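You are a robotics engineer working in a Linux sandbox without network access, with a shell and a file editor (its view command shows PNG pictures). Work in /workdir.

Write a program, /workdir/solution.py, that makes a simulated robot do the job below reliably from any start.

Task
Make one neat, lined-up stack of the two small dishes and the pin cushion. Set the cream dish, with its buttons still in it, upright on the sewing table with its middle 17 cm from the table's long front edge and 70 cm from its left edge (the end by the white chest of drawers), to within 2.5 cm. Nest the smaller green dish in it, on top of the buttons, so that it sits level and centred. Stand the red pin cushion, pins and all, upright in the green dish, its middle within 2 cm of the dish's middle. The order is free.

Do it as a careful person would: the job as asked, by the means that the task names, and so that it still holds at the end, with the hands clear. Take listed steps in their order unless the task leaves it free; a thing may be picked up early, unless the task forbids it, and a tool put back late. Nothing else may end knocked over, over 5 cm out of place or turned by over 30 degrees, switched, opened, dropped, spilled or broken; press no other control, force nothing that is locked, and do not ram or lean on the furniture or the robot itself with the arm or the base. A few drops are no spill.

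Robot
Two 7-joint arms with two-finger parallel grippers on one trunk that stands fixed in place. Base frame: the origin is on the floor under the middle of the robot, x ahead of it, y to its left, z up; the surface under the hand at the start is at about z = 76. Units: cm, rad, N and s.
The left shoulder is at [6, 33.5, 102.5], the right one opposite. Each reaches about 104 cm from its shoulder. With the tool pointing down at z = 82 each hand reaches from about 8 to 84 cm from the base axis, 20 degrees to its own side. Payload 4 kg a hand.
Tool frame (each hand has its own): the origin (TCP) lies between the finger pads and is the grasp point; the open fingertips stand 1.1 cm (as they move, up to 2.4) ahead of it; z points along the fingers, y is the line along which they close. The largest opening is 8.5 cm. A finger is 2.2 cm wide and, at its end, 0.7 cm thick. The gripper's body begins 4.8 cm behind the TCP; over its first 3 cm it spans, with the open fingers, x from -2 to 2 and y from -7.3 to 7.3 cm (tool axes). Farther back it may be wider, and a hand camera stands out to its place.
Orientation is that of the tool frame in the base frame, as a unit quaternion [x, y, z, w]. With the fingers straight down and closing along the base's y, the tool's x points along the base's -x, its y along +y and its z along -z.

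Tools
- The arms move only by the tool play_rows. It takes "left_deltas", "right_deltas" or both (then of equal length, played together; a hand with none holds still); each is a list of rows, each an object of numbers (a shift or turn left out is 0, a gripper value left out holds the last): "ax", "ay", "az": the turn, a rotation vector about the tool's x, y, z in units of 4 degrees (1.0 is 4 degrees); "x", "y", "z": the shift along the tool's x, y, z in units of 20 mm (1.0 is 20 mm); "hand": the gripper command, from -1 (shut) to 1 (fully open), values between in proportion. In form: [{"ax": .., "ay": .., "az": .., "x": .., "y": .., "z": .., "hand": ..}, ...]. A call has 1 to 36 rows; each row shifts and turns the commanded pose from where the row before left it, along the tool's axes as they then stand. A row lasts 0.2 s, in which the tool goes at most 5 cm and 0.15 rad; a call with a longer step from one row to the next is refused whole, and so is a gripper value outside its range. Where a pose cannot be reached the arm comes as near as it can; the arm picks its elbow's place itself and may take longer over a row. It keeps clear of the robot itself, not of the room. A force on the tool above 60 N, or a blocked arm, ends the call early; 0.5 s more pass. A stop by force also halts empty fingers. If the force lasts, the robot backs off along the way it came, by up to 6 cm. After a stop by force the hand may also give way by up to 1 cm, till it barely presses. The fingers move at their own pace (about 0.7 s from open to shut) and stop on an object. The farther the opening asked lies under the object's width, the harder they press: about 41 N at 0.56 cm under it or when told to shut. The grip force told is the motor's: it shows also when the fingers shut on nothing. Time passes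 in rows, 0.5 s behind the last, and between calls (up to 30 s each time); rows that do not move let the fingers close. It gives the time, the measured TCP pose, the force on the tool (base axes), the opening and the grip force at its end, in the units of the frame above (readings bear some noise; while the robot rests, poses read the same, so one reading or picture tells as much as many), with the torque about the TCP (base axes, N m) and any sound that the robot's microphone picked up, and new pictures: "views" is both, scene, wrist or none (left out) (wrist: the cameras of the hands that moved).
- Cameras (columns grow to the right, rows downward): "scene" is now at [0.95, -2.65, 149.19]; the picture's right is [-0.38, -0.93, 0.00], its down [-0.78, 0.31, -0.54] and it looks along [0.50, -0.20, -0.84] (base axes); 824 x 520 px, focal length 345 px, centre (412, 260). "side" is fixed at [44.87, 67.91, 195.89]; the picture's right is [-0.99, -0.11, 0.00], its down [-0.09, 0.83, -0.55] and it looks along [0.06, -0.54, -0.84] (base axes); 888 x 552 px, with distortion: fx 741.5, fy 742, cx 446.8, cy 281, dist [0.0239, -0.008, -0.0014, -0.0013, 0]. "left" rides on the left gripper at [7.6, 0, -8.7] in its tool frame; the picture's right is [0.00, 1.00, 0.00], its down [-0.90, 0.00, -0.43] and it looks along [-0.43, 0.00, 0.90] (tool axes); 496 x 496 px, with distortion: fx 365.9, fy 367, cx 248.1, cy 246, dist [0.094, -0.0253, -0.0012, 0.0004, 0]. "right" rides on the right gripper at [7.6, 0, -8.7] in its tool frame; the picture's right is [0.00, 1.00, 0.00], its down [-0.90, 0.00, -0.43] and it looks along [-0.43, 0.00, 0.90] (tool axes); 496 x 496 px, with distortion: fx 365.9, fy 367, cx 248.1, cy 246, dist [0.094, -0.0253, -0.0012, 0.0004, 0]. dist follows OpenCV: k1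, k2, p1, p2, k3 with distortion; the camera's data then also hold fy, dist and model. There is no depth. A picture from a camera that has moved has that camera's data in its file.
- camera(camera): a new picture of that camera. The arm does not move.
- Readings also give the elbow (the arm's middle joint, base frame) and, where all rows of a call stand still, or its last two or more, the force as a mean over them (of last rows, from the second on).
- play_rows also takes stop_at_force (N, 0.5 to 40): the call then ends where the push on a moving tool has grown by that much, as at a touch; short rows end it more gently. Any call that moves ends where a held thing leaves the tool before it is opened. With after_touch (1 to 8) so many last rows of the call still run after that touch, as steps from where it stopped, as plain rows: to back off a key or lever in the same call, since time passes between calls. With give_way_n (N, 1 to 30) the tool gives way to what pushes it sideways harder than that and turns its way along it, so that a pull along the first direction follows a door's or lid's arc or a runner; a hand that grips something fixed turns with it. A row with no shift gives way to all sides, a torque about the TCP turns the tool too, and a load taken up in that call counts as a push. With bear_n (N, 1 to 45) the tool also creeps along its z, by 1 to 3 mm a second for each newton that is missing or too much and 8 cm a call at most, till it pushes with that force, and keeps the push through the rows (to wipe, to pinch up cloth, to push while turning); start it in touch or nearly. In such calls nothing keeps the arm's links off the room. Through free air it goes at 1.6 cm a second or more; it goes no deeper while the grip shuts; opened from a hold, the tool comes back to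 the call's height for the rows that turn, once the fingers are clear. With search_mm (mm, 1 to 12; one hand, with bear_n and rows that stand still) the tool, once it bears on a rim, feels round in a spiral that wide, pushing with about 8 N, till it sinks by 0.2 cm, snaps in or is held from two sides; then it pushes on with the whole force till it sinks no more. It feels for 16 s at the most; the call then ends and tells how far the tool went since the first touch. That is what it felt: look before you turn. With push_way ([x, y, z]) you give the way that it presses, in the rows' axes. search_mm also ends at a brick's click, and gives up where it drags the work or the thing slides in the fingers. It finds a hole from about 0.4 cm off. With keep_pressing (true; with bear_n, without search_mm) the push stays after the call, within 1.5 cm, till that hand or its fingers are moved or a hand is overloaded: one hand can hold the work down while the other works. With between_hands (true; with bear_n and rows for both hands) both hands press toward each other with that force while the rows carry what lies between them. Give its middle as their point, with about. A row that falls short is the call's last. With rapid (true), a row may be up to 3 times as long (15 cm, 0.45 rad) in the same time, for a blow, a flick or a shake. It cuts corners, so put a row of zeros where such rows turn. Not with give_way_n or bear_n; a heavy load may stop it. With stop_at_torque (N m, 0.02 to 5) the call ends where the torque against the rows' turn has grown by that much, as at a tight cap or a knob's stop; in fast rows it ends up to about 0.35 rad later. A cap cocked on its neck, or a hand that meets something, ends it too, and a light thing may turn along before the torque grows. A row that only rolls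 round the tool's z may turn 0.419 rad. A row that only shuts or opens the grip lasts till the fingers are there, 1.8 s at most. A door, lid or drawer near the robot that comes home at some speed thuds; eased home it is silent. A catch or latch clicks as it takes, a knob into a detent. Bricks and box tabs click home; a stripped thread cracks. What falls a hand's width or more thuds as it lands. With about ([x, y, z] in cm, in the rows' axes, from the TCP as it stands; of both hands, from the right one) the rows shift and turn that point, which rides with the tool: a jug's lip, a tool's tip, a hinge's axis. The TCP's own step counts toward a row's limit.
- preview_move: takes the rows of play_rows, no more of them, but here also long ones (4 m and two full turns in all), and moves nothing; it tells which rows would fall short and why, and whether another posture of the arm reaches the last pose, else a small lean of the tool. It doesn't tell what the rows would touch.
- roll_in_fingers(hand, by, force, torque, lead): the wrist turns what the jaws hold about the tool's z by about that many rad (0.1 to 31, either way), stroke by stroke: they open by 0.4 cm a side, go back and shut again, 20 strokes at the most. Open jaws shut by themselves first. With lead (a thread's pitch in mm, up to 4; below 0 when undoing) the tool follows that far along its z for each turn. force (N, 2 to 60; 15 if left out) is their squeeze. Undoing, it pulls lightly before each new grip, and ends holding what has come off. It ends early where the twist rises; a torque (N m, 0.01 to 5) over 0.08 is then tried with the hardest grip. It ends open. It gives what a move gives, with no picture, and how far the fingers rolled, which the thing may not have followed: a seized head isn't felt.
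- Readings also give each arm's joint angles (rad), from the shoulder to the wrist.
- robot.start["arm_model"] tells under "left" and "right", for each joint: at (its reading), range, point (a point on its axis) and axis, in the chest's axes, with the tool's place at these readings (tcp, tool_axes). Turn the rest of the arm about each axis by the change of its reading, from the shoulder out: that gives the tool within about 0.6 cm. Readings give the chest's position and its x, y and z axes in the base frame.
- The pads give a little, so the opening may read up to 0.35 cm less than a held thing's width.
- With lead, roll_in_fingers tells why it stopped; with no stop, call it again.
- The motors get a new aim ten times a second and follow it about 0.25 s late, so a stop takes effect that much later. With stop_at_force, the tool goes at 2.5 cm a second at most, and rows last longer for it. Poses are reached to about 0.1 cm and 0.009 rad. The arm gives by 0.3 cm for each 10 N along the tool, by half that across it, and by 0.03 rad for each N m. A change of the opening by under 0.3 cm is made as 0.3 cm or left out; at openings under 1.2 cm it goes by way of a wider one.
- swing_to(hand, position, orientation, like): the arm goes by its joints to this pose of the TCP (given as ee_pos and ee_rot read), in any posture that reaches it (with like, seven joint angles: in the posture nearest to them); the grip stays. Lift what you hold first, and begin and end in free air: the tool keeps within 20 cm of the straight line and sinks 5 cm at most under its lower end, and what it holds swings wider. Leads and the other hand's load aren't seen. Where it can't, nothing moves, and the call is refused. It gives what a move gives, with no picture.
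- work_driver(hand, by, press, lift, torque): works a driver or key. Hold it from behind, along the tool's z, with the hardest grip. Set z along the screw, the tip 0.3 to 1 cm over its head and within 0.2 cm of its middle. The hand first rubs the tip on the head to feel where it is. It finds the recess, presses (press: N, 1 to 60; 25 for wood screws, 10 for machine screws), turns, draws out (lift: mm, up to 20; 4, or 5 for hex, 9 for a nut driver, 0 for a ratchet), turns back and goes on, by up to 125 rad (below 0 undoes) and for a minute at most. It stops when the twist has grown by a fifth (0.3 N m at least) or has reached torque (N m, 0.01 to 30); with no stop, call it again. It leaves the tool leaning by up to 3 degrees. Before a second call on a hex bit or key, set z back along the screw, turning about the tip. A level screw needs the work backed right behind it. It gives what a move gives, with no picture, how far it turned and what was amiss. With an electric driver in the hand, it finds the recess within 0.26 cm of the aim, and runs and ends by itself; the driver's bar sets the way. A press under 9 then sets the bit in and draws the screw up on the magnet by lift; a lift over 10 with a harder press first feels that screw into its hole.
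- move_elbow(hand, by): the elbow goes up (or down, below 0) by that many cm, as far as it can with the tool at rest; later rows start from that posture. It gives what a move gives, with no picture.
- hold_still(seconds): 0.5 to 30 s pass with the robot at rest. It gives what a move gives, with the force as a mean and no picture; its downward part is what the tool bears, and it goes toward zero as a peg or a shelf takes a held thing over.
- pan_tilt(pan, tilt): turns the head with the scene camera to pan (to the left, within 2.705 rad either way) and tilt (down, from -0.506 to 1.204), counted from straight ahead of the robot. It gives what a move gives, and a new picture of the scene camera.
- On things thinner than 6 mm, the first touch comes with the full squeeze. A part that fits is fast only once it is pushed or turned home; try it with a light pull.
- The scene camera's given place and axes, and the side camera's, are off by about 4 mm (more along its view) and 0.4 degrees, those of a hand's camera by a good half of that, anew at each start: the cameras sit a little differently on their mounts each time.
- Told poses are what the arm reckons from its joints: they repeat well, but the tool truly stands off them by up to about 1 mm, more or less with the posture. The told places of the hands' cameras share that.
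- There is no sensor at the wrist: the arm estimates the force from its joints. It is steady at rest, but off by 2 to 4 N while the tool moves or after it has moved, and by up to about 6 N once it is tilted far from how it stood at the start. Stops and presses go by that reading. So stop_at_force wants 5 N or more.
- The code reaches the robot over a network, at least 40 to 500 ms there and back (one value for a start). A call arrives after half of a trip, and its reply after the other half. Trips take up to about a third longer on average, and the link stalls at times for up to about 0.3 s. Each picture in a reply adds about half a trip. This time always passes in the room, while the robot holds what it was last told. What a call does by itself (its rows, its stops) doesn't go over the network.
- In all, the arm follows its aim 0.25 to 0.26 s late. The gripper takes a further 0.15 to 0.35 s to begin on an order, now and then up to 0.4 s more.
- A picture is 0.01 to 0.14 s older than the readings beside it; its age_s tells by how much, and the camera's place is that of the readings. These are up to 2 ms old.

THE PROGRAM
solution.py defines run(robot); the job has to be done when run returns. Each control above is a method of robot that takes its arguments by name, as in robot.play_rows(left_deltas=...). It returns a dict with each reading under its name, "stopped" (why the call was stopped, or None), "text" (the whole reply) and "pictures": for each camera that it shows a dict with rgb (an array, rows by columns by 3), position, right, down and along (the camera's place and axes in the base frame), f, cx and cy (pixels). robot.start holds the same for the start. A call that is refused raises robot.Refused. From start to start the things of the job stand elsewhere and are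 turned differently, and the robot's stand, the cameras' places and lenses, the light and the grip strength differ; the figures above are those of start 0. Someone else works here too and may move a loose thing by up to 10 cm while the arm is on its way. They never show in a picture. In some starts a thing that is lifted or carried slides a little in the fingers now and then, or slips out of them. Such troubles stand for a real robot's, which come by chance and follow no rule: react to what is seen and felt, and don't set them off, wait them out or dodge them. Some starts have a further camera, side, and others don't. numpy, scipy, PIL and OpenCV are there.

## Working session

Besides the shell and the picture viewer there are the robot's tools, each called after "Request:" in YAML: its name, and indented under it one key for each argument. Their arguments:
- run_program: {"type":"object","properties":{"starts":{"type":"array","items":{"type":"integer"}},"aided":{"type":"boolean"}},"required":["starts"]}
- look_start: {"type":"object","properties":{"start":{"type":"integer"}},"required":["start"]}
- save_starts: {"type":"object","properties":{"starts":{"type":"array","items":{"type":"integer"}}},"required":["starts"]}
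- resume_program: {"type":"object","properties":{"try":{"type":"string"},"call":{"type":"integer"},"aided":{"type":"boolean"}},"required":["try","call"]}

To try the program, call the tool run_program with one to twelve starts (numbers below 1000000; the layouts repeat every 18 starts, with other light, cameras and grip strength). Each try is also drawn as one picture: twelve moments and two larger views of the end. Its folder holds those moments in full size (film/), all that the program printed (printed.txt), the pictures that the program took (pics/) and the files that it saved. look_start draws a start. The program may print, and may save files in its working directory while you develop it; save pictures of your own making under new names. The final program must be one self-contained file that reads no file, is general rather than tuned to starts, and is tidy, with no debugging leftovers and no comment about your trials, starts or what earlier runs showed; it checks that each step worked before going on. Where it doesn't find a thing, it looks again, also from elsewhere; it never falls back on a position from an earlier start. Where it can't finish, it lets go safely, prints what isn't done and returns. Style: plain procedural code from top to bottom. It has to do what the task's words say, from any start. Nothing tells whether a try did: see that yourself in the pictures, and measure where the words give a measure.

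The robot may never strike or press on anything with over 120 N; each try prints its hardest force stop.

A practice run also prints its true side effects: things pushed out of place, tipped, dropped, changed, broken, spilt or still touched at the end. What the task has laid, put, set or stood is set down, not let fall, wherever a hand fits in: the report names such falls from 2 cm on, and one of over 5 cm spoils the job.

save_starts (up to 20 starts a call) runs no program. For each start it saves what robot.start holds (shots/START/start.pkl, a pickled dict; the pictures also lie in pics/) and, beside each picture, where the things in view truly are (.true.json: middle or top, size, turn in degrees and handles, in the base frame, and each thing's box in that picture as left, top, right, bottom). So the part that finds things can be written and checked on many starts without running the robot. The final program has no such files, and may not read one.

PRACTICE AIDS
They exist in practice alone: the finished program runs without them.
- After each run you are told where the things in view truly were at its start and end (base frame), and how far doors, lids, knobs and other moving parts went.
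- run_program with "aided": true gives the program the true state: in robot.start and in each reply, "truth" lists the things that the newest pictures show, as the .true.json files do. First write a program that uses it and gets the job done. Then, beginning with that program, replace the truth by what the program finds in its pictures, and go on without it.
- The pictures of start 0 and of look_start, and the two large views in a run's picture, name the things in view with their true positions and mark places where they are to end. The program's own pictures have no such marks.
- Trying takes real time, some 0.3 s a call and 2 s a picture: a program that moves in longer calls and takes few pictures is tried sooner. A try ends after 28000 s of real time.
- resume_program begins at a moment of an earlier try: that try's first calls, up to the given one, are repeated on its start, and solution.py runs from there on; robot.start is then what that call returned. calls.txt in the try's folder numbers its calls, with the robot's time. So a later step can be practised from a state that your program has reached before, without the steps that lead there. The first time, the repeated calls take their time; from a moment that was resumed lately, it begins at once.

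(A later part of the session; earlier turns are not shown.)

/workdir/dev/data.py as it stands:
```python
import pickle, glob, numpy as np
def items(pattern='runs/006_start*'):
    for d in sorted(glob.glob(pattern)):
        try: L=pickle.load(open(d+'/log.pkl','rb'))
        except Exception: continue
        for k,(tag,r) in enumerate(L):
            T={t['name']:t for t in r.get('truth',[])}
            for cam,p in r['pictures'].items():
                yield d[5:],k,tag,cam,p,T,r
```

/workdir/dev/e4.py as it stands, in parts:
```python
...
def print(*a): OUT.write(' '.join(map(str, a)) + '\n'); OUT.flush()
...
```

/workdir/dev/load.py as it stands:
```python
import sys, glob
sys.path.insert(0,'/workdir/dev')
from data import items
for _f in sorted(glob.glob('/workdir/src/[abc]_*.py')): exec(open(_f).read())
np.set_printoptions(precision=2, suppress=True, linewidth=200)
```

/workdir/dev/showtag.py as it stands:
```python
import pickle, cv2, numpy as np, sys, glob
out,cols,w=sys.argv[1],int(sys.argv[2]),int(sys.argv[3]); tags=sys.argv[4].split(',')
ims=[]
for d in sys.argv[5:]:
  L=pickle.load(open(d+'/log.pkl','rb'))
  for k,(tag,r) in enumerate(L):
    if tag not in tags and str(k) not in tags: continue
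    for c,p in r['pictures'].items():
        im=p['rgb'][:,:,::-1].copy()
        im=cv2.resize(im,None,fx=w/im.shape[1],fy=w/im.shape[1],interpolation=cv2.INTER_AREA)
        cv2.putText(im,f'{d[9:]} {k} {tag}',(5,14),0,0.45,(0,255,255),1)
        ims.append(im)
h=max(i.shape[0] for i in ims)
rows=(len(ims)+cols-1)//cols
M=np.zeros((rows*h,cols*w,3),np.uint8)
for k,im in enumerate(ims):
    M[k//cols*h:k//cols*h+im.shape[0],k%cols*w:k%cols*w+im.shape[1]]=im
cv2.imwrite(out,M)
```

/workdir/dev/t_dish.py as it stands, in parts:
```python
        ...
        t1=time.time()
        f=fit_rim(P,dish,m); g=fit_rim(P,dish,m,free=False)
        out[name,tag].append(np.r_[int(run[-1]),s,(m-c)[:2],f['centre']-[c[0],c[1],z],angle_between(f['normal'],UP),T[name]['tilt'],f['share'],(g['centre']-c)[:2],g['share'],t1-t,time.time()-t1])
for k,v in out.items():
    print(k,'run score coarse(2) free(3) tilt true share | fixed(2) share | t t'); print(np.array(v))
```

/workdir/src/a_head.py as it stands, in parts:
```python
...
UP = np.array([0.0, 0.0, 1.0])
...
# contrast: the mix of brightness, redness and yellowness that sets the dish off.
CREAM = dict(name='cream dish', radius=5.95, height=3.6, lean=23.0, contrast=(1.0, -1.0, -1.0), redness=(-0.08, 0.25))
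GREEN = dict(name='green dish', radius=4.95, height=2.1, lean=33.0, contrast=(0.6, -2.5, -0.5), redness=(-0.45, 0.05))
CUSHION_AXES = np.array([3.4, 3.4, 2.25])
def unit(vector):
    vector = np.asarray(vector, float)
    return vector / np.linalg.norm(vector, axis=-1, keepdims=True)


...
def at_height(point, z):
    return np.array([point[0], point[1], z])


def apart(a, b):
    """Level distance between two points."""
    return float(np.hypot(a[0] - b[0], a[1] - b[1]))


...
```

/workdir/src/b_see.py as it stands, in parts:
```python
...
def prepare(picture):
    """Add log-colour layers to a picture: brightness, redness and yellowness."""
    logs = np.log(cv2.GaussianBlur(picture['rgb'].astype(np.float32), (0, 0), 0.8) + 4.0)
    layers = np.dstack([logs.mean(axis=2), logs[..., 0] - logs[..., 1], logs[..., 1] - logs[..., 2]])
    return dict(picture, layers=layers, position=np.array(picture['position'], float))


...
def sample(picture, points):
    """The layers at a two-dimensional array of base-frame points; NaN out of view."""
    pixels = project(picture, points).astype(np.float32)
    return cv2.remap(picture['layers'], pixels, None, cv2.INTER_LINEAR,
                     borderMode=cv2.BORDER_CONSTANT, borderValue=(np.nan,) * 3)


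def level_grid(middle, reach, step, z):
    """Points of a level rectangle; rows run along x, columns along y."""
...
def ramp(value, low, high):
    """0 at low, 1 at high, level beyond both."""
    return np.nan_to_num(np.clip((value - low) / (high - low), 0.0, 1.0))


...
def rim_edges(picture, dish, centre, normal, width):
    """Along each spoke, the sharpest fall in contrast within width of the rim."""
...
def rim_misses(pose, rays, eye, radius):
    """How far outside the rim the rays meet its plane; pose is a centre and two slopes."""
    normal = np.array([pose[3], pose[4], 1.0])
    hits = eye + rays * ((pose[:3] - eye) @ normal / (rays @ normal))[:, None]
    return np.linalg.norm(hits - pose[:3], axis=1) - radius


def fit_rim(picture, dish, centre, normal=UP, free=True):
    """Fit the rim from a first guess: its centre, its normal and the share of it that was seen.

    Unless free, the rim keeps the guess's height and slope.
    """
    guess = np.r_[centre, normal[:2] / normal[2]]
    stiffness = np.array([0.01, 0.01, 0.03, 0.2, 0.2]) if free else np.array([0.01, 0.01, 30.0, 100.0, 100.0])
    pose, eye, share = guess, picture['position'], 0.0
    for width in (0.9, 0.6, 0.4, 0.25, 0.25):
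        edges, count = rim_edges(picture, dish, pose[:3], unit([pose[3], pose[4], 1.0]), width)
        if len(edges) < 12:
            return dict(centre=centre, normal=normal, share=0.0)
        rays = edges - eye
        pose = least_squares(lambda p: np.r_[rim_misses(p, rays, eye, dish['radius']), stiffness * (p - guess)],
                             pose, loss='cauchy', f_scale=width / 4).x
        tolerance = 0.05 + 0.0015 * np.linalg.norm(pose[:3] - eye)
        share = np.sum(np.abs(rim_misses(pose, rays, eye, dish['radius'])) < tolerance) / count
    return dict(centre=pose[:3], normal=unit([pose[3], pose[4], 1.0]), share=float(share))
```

View /workdir/v/a.png

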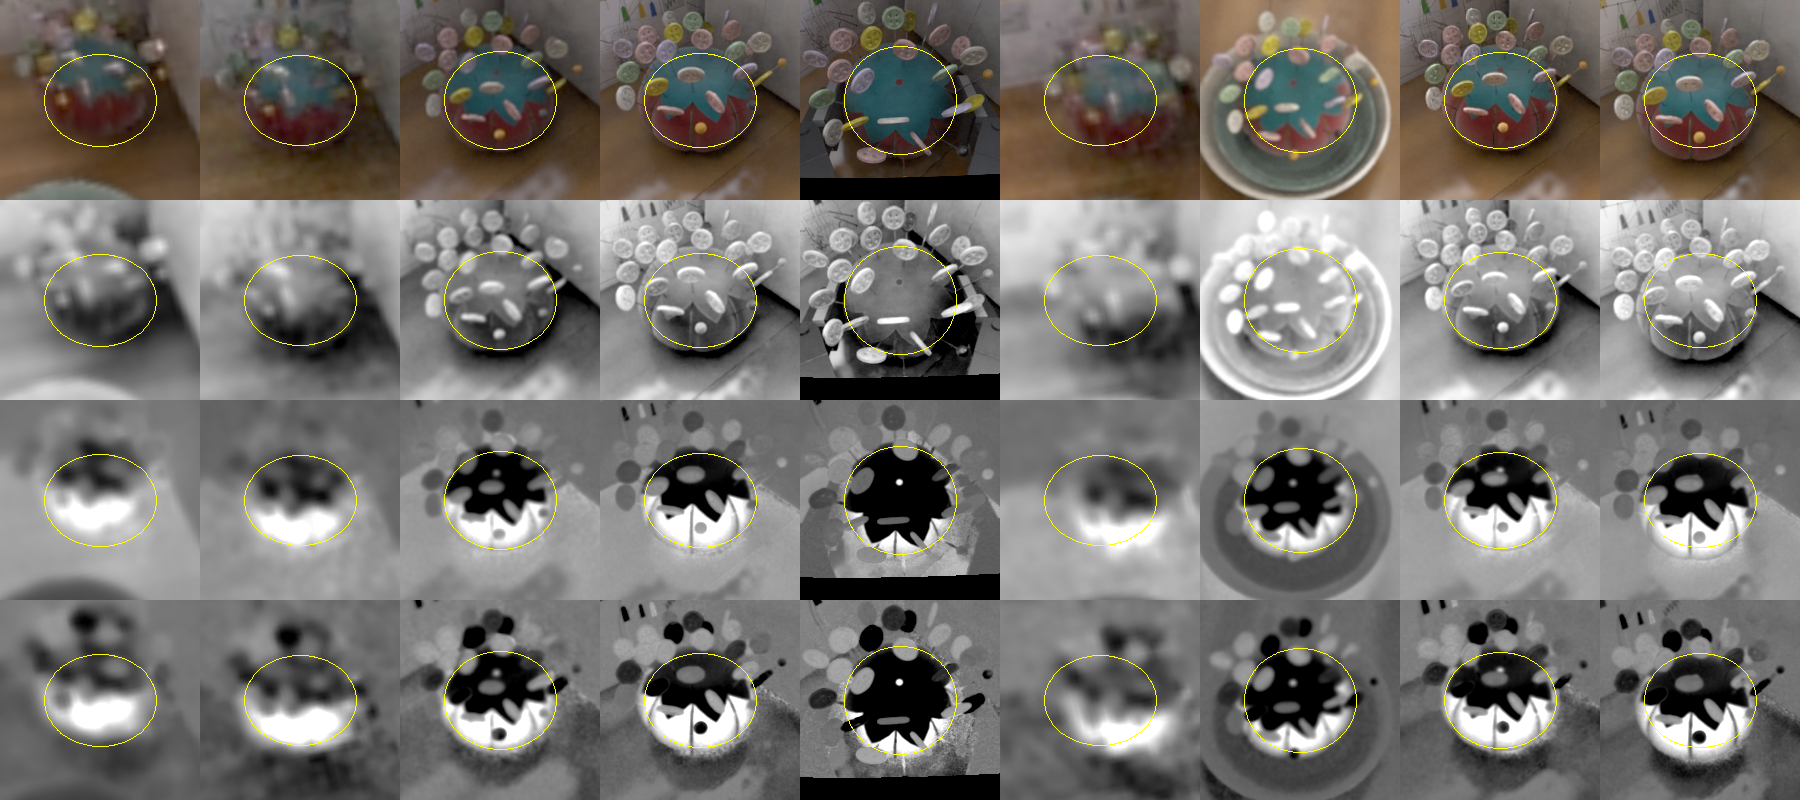

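```bash
cd /workdir && python - <<'EOF'
import re
s=open('src/a_head.py').read()
s=s.replace("contrast=(1.0, -1.0, -1.0)","contrast=(0.6, -3.0, -0.3)").replace("contrast=(0.6, -2.5, -0.5)","contrast=(0.25, -3.5, 0.0)")
open('src/a_head.py','w').write(s)
s=open('src/b_see.py').read()
i=s.index("def fit_rim(")
s=s[:i]+'''def fit_rim(picture, dish, centre, normal=UP, widths=(0.9, 0.6, 0.4, 0.25, 0.25), free=True):
    """Fit the rim from a first guess: its centre, its normal and the share of it that was seen.

    Unless free, the rim keeps the guess's height and slope.
    """
    guess = np.r_[centre, normal[:2] / normal[2]]
    stiffness = np.array([0.01, 0.01, 0.03, 0.2, 0.2]) if free else np.array([0.01, 0.01, 30.0, 100.0, 100.0])
    pose, eye = guess, picture['position']
    pixel = np.linalg.norm(centre - eye) / picture['f']
    radius = dish['radius'] + 0.6 * pixel  # a pale rim blurs outward
    for width in widths:
        edges, count = rim_edges(picture, dish, pose[:3], unit([pose[3], pose[4], 1.0]), width + pixel)
        if len(edges) < 12:
            return dict(centre=centre, normal=normal, share=0.0)
        rays = edges - eye
        pose = least_squares(lambda p: np.r_[rim_misses(p, rays, eye, radius), stiffness * (p - guess)],
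                             pose, loss='cauchy', f_scale=width / 4).x
    share = np.sum(np.abs(rim_misses(pose, rays, eye, radius)) < 0.06 + 0.6 * pixel) / count
    return dict(centre=pose[:3], normal=unit([pose[3], pose[4], 1.0]), share=float(share))


# ---------------------------------------------------------------- the pin cushion

def cushion_template(picture, middle, step):
    """Cap, belt and surround of an upright cushion, as they fall on the level of its middle."""
    rays = (level_grid(middle, 7.0, step, middle[2]) - picture['position']) / CUSHION_AXES
    eye = (picture['position'] - middle) / CUSHION_AXES
    rays = unit(rays)
    nearest = eye - rays * (rays @ eye)[..., None]
    miss = np.linalg.norm(nearest, axis=2)
    height = nearest[..., 2] - rays[..., 2] * np.sqrt(np.maximum(1 - miss ** 2, 0.0))
    body = ramp(miss, 1.08, 0.92)
    cap = ramp(height, 0.35, 0.7)
    parts = body * cap, body * (1 - cap), (1 - body) * (miss < 1.35)
    return [np.float32(part / part.sum()) for part in parts]


def search_cushion(picture, middle, reach, step):
    """The best match for a teal cap over a red belt at the height of middle: its place and score."""
    grid = level_grid(middle, reach + 7.0, step, middle[2])
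    layers = sample(picture, grid)
    red = np.float32(ramp(layers[..., 1], 0.3, 0.6) * ramp(layers[..., 1] - layers[..., 2], 0.1, 0.4))
    teal = np.float32(ramp(layers[..., 1], 0.1, -0.4))
    cap, belt, surround = cushion_template(picture, middle, step)
    in_cap = cv2.matchTemplate(teal - red, cap, cv2.TM_CCORR)
    in_belt = cv2.matchTemplate(red - teal, belt, cv2.TM_CCORR)
    outside = cv2.matchTemplate(red + teal, surround, cv2.TM_CCORR)
    score = np.sqrt(np.maximum(in_cap, 0.0) * np.maximum(in_belt, 0.0)) - 0.7 * outside
    best = np.unravel_index(np.argmax(score), score.shape)
    return grid[best[0] + len(cap) // 2, best[1] + len(cap) // 2], float(score[best])


def find_cushion(picture, middle, reach):
    """Search tile by tile, as the view changes across the table, then settle on the best match."""
    tiles = level_grid(middle, np.floor((np.asarray(reach) + 4.9) / 10.0) * 10.0, 10.0, middle[2]).reshape(-1, 3)
    place, score = max((search_cushion(picture, tile, 5.0, 0.25) for tile in tiles), key=lambda match: match[1])
    for _ in range(2):
        place, score = search_cushion(picture, place, 1.5, 0.1)
    return place, score
'''
open('src/b_see.py','w').write(s)
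EOF
cat > dev/t_cush.py <<'EOF'
exec(open('/workdir/dev/load.py').read())
import time,collections
out=collections.defaultdict(list)
for run,k,tag,cam,p,T,r in items():
    if tag=='start': T0=T; continue
    if 'scene' in tag: T=dict(T0,**T)
    if 'pin cushion' not in T or not(tag.startswith('cushion') or tag in('scene things',)): continue
    P=prepare(p); c=np.array(T['pin cushion']['centre']); t=time.time()
    if cam=='scene':
        m,s=find_cushion(P,np.array([65,0,78.25]),(40,60))
        t=time.time()-t
        # best false
        tiles=level_grid((65,0),(40,60),10,78.25).reshape(-1,3)
        f=sorted([search_cushion(P,x,5,.25) for x in tiles],key=lambda a:-a[1]); f=[x for x in f if apart(x[0],c)>5][0]
        print(run,'false',f)
    else: m,s=find_cushion(P,c+[1,-1,0],10); t=time.time()-t
    d=(m-c); fw=unit(at_height(c-P['position'],0))
    out[tag].append((s,d@fw,d@np.cross(UP,fw),t))
for k,v in out.items():
    v=np.array(v); print(k,'score',v[:,0],'\n   fwd',v[:,1],'\n   left',v[:,2],'t',v[:,3].max().round(2))
EOF
python dev/t_cush.py
python - <<'EOF'
s=open('/workdir/dev/t_dish.py').read()
s=s.replace("f=fit_rim(P,dish,m); g=fit_rim(P,dish,m,free=False)","g=fit_rim(P,dish,m,free=False); f=fit_rim(P,dish,g['centre'],widths=(.5,.35,.25,.25))")
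s=s[:s.index("for k,v in out")]+'''
print('cols: score | free dx dy dz (mean,sd) tilterr max, share min | fixed dx dy (mean,sd) share min')
for k,v in out.items():
    v=np.array(v); bad=np.hypot(v[:,2],v[:,3])>2; b=v[bad]; v=v[~bad]
    if len(v): print(k[0][:3],k[1][-12:],len(v),'sc',v[:,1].min().round(2),'|',v[:,4:7].mean(0),v[:,4:7].std(0),np.abs(v[:,7]-v[:,8]).max().round(1),v[:,9].min().round(2),'|',v[:,10:12].mean(0),v[:,10:12].std(0),v[:,12].min().round(2))
    if len(b): print('    BAD',k,b[:,0],'score',b[:,1],'share',b[:,9],b[:,12])
'''
open('/workdir/dev/t_dish.py','w').write(s)
EOF
python dev/t_dish.py
```

```text
006_start1 false (array([75.25, 15.5 , 78.25]), 0.01098177582025528)
006_start2 false (array([96.25,  3.75, 78.25]), 0.09306622296571732)
006_start3 false (array([96.25,  2.5 , 78.25]), 0.035990990698337555)
006_start4 false (array([88.  , 11.  , 78.25]), 0.021091792732477188)
006_start6 false (array([96.  ,  2.75, 78.25]), 0.03236204758286476)
006_start7 false (array([101.5 , -64.75,  78.25]), 0.11107254773378372)
scene things score [0.42 0.5  0.44 0.5  0.53 0.49] 
   fwd [ 1.42  0.06 -0.38  1.01  0.27 -0.58] 
   left [ 0.32  0.13 -1.43  0.82 -0.02  0.74] t 0.58
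cushion back16 score [0.52 0.51 0.5  0.52 0.52 0.5 ] 
   fwd [ 0.16  0.27 -0.37  0.29  0.06 -0.18] 
   left [-0.19  0.22  0.21  0.05 -0.08  0.37] t 0.05
cushion back13 score [0.53 0.52 0.52 0.53 0.52 0.52] 
   fwd [ 0.16  0.33 -0.37  0.35  0.06 -0.26] 
   left [-0.19  0.15  0.21 -0.03 -0.08  0.31] t 0.04
cushion back8 score [0.52 0.51 0.52 0.51 0.52 0.52] 
   fwd [ 0.1   0.33 -0.25  0.35  0.14 -0.23] 
   left [-0.11  0.15  0.31 -0.03 -0.01  0.27] t 0.04
cushion at score [0.29 0.25 0.34 0.26 0.29 0.23] 
   fwd [ 0.03  0.01 -0.24 -0.12 -0.   -0.26] 
   left [-0.11  0.14  0.32 -0.09 -0.    0.3 ] t 0.04
cushion gripped score [0.34 0.29 0.37 0.33 0.34 0.28] 
   fwd [ 0.02  0.08 -0.26 -0.04 -0.03 -0.2 ] 
   left [-0.11  0.07  0.31 -0.03  0.04  0.22] t 0.05
cushion held score [0.34 0.32 0.31 0.32 0.3  0.25 0.29 0.29 0.29 0.29 0.28 0.19 0.37 0.35 0.35 0.36 0.34 0.29 0.33 0.32 0.3  0.3  0.27 0.24 0.34 0.33 0.32 0.32 0.32 0.25 0.27 0.27 0.26 0.29 0.29 0.22] 
   fwd [ 0.02  0.13  0.04 -0.07 -0.07 -0.12  0.07  0.11  0.28  0.27  0.29  0.24 -0.26 -0.19 -0.15 -0.01  0.03  0.07 -0.    0.06 -0.    0.04 -0.01  0.16 -0.   -0.03 -0.14 -0.11 -0.25 -0.2  -0.2  -0.2  -0.09
  0.34  0.25  0.31] 
   left [-0.11 -0.15 -0.22 -0.12 -0.12 -0.19  0.07  0.1   0.08 -0.03 -0.13 -0.12  0.31  0.23  0.45  0.52  0.43  0.4  -0.   -0.08 -0.    0.06  0.05  0.09 -0.    0.04  0.04  0.02 -0.01  0.02  0.36  0.22  0.32
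  0.26  0.23  0.13] t 0.06
cushion left score [0.35 0.32 0.36 0.38 0.37 0.27] 
   fwd [ 0.09  0.5   0.13  0.36 -0.01  0.42] 
   left [-0.11 -0.05  0.39  0.12 -0.1   0.21] t 0.04
cushion left high score [0.29 0.26 0.31 0.33 0.31 0.17] 
   fwd [ 0.08  0.5   0.14  0.26 -0.    0.42] 
   left [-0.16 -0.05  0.49  0.13  0.    0.21] t 0.04
cols: score | free dx dy dz (mean,sd) tilterr max, share min | fixed dx dy (mean,sd) share min
but scene things 6 sc 0.72 | [-0.6   0.07  0.56] [1.07 0.57 0.36] 1.3 0.99 | [0.   0.23] [0.84 0.61] 0.97
pin scene things 6 sc 0.87 | [ 0.72 -0.1  -0.95] [0.74 0.64 0.2 ] 3.0 0.96 | [-0.21  0.14] [0.83 0.57] 0.92
but  dish back20 7 sc 0.76 | [-0.18 -0.18  0.07] [0.14 0.19 0.17] 1.1 1.0 | [-0.13 -0.17] [0.07 0.19] 0.99
but  dish back10 7 sc 0.73 | [-0.16 -0.15  0.05] [0.13 0.18 0.18] 0.9 0.94 | [-0.12 -0.14] [0.06 0.18] 0.94
but n dish back3 7 sc 0.63 | [-0.12 -0.13  0.03] [0.11 0.17 0.18] 0.8 0.88 | [-0.1  -0.12] [0.08 0.18] 0.67
but tton dish at 7 sc 0.31 | [-0.11 -0.14  0.03] [0.1  0.17 0.17] 1.0 0.56 | [-0.11 -0.14] [0.06 0.17] 0.44
but cream left 7 sc 0.54 | [-0.17 -0.11  0.02] [0.16 0.2  0.17] 1.5 0.99 | [-0.16 -0.12] [0.1 0.2] 0.99
but cream check 5 sc 0.55 | [-0.09 -0.12  0.05] [0.14 0.15 0.09] 0.7 0.79 | [-0.04 -0.1 ] [0.19 0.17] 0.79
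    BAD ('button dish', 'cream check') [4.] score [0.31] share [0.26] [0.17]
pin  dish back20 8 sc 0.66 | [-0.3   0.06 -0.04] [0.19 0.17 0.13] 1.8 0.86 | [-0.33  0.11] [0.28 0.25] 0.4
pin  dish back10 8 sc 0.61 | [-0.24  0.03 -0.06] [0.19 0.17 0.12] 1.5 0.89 | [-0.31  0.1 ] [0.28 0.27] 0.46
pin n dish back3 8 sc 0.47 | [-0.18  0.01 -0.08] [0.18 0.18 0.15] 1.2 0.75 | [-0.27  0.05] [0.3  0.19] 0.67
pin pin dish at 8 sc 0.44 | [-0.24  0.22 -0.02] [0.29 0.67 0.17] 4.6 0.46 | [-0.27  0.17] [0.31 0.43] 0.32
but green left 6 sc 0.49 | [-0.11 -0.12  0.04] [0.14 0.16 0.11] 0.8 0.96 | [-0.08 -0.11] [0.17 0.16] 0.97
    BAD ('button dish', 'green left') [3. 7.] score [0.11 0.16] share [0.   0.24] [0.   0.15]
pin green left 8 sc 0.68 | [-0.1  -0.08 -0.18] [0.15 0.15 0.12] 1.3 0.88 | [-0.28 -0.06] [0.27 0.22] 0.42
pin scene nested 6 sc 0.7 | [-0.2   0.21 -0.38] [0.89 0.49 1.12] 37.7 0.57 | [-0.29  0.24] [0.59 0.47] 0.36
but on left high 6 sc 0.44 | [-0.04 -0.2   0.16] [0.21 0.14 0.14] 1.3 0.81 | [-0.04 -0.14] [0.21 0.17] 0.65
pin on left high 6 sc 0.51 | [ 0.14 -1.07  1.13] [0.21 1.13 1.55] 15.4 0.53 | [ 0.14 -0.54] [0.27 0.44] 0.33
but scene end 4 sc 0.49 | [-0.14  0.34  0.59] [0.61 0.13 0.36] 2.9 0.92 | [0.12 0.35] [0.67 0.15] 0.86
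    BAD ('button dish', 'scene end') [2. 3.] score [0.41 0.39] share [0.38 0.32] [0.33 0.28]
```

```bash
cd /workdir
ls runs/006_start7/pics | head -8; cat runs/006_start7/pics/$(ls runs/006_start7/pics | grep json | sed -n 7p); echo; head -20 runs/006_start7/calls.txt; grep -n "cream" runs/006_start7/trace.txt | cut -c1-250; python -c "
import pickle; s=pickle.load(open('shots/0/start.pkl','rb')); print(s['arm_model']['left']['range']); print(s.keys())"
```

```text
000_left.json
000_left.png
000_right.json
000_right.png
000_scene.json
000_scene.png
000_side.json
000_side.png
{"position": [2.3, 0.01, 150.28], "right": [0.0014, -1.0, 0.0], "down": [-0.7508, -0.0011, -0.6605], "along": [0.6605, 0.0009, -0.7508], "f": 416.5, "cx": 412.0, "cy": 260.0, "age_s": 0.114}
1 3.4 s swing_to
2 6.0 s swing_to
3 7.7 s pan_tilt
4 7.9 s camera
5 9.4 s pan_tilt
6 10.9 s play_rows
7 11.0 s camera
8 14.2 s play_rows
9 14.4 s camera
10 15.8 s play_rows
11 15.9 s camera
12 18.3 s play_rows
13 18.4 s camera
14 20.3 s play_rows
15 20.5 s camera
16 21.9 s play_rows
17 23.3 s play_rows
18 23.4 s camera
19 26.3 s play_rows
20 26.4 s camera
13:   T cream held button dish [74.7, 26.1, 79.6] -88.0 2
15:   T cream held button dish [56.7, 15.3, 78.7] -100.0 2
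17:   T cream held button dish [38.2, 4.8, 78.7] -110.0 1
22:   T cream left button dish [38.2, 4.8, 77.8] -110.0 0
[[-3.05433, 3.05433], [-2.19911, 2.19911], [-3.05433, 3.05433], [0.03491, 2.53073], [-3.05433, 3.05433], [-2.04204, 2.04204], [-3.05433, 3.05433]]
dict_keys(['stopped', 'text', 'clock', 'left_ee_pos', 'left_ee_rot', 'left_contact_force', 'left_torque', 'left_finger_gap', 'left_gripper_force', 'left_joint angles', 'left_elbow', 'right_ee_pos', 'right_ee_rot', 'right_contact_force', 'right_torque', 'right_finger_gap', 'right_gripper_force', 'right_joint angles', 'right_elbow', 'chest position', 'chest axes', 'head pan, tilt', 'pictures', 'arm_model'])
```

```bash
cd /workdir && sed -n 1,30p runs/006_start1/trace.txt | cut -c1-230; python dev/showtag.py v/a.png 5 380 "button dish at,cream held,cream left" runs/006_start1
```

```text
swing [27.95, 50.03, 107.99] [-0.695, -0.077, -0.028, 1.824, -0.003, 1.391, 2.239] 2.8
swing [27.98, -50.04, 108.03] [-0.688, -0.077, -0.017, 1.822, -0.005, 1.393, 2.243] 5.9
   T corner A button dish [76.0, 19.0, 77.8] -90.0 0
   T corner A pin dish [69.4, -18.6, 77.1] -175.0 0
   T corner A pin cushion [81.4, -23.5, 78.3] -90.0 0
 left to [ 40  55 102] err [-0.06  0.    0.05] rot 0.41 F [-0.2, 1.0, -0.5] gap 8.53 0.1 None q [-0.555, 0.258, 0.03, 1.641, -0.007, 1.246, 2.152] t 12.2
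 left to [62.39 21.4  98.43] err [-0.09  0.02  0.01] rot 0.21 F [-1.3, 0.8, 0.8] gap 8.53 0.1 None q [0.106, 0.428, -0.15, 1.609, 0.136, 0.709, 1.431] t 16.3
 left to [66.24 20.72 89.22] err [ 0.03 -0.11  0.02] rot 0.28 F [-0.5, -0.8, 0.6] gap 8.53 0.0 None q [0.124, 0.625, -0.127, 1.602, 0.173, 0.52, 1.401] t 18.7
 left to [68.93 20.25 82.78] err [-0.05 -0.02  0.02] rot 0.42 F [-1.3, -0.4, 1.4] gap 1.96 0.1 None q [0.141, 0.773, -0.105, 1.548, 0.197, 0.435, 1.382] t 20.7
 left to [70.08 20.04 80.02] err [ 0.05  0.02 -0.02] rot 0.15 F [-1.8, 0.4, 0.2] gap 1.96 0.1 None q [0.148, 0.838, -0.093, 1.525, 0.208, 0.384, 1.374] t 23.0
grip 0 0.64 33.9 [-2.3, 1.2, 3.4] None
 left to [70.08 20.04 82.02] err [-0.03 -0.06 -0.15] rot 0.09 F [-1.5, -0.4, -0.2] gap 0.64 33.5 None q [0.154, 0.806, -0.087, 1.511, 0.176, 0.429, 1.4] t 26.9
   T cream held button dish [76.5, 19.0, 77.9] -89.0 2
 left to [51.44 11.52 82.02] err [ 0.03 -0.03  0.07] rot 0.54 F [-0.3, 0.3, 0.2] gap 0.6 34.0 None q [0.468, 0.571, 0.01, 2.049, 0.236, 0.129, 1.234] t 30.3
   T cream held button dish [57.6, 9.4, 78.0] -98.0 3
 left to [32.8   3.   82.02] err [ 0.03 -0.02 -0.08] rot 0.47 F [-1.6, -0.4, 1.6] gap 0.6 33.7 None q [1.271, 0.478, 0.389, 2.361, 0.119, -0.04, 1.019] t 33.8
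   T cream held button dish [38.6, 0.0, 78.1] -108.0 2
 left to [32.8   3.   80.02] err [ 0.01 -0.02  1.64] rot 0.61 F [-1.9, 0.5, 2.5] gap 0.64 34.4 stopped in row 4 (left hand): the force on the tool changed by as much as was asked; the commanded pose now lies on the row's line, as 
grip 1.8 1.8 0.1 [-2.2, -0.3, 1.1] None
 left to [31.8   3.56 84.42] err [ 0.02 -0.07 -0.04] rot 0.0 F [-0.6, 0.0, 0.2] gap 1.8 0.1 None q [1.323, 0.389, 0.426, 2.363, 0.127, 0.056, 1.011] t 39.3
 left to [29.1   5.11 91.79] err [ 0.01  0.11 -0.02] rot 0.32 F [-0.5, -0.5, -0.3] gap 8.48 0.0 None q [1.623, 0.119, 0.651, 2.344, 0.297, 0.354, 0.843] t 41.0
   T cream left button dish [38.6, -0.1, 77.9] -107.0 0
 left to [ 28  50 108] err [-0.1  -0.07  0.21] rot 0.36 F [0.1, 0.5, -0.1] gap 8.53 0.1 None q [1.279, -0.744, 0.99, 1.845, 0.618, 1.731, 1.246] t 45.3
 right to [29.74 -8.96 89.98] err [-0.2  -6.78  3.14] rot 9.51 F [0.6, 0.7, -1.0] gap 8.53 0.0 None q [-1.019, -0.445, -1.049, 2.529, -1.11, 0.763, 2.976] t 49.4
 right to [ 53.31 -15.76  95.85] err [ 0.02  0.08 -0.03] rot 0.34 F [-1.0, 0.3, -0.3] gap 8.53 0.1 None q [-1.691, -0.873, -1.545, 1.941, -1.082, 0.806, 1.906] t 51.9
 right to [ 58.67 -16.71  87.46] err [-0.01  0.03  0.1 ] rot 0.58 F [-0.3, -1.3, -0.5] gap 8.53 0.1 None q [-1.916, -0.976, -1.798, 1.923, -1.365, 0.665, 2.128] t 53.8
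 right to [ 62.42 -17.37  81.59] err [ 0.04  0.05 -0.11] rot 0.31 F [-0.3, 0.0, 0.5] gap 1.48 0.0 None q [-2.058, -1.089, -1.927, 1.855, -1.548, 0.635, 2.241] t 55.8
 right to [ 64.03 -17.65  79.07] err [-0.04  0.03  0.05] rot 0.36 F [-0.6, -0.5, 0.1] gap 1.48 0.1 None q [-2.096, -1.147, -1.96, 1.82, -1.621, 0.621, 2.269] t 58.1
grip 0 0.52 33.3 [0.1, -0.9, 0.2] None
 right to [ 64.03 -17.65  81.07] err [-0.05 -0.03  0.02] rot 0.12 F [-0.5, -0.3, -0.1] gap 0.52 33.0 None q [-2.086, -1.115, -1.929, 1.813, -1.55, 0.642, 2.231] t 61.4
```

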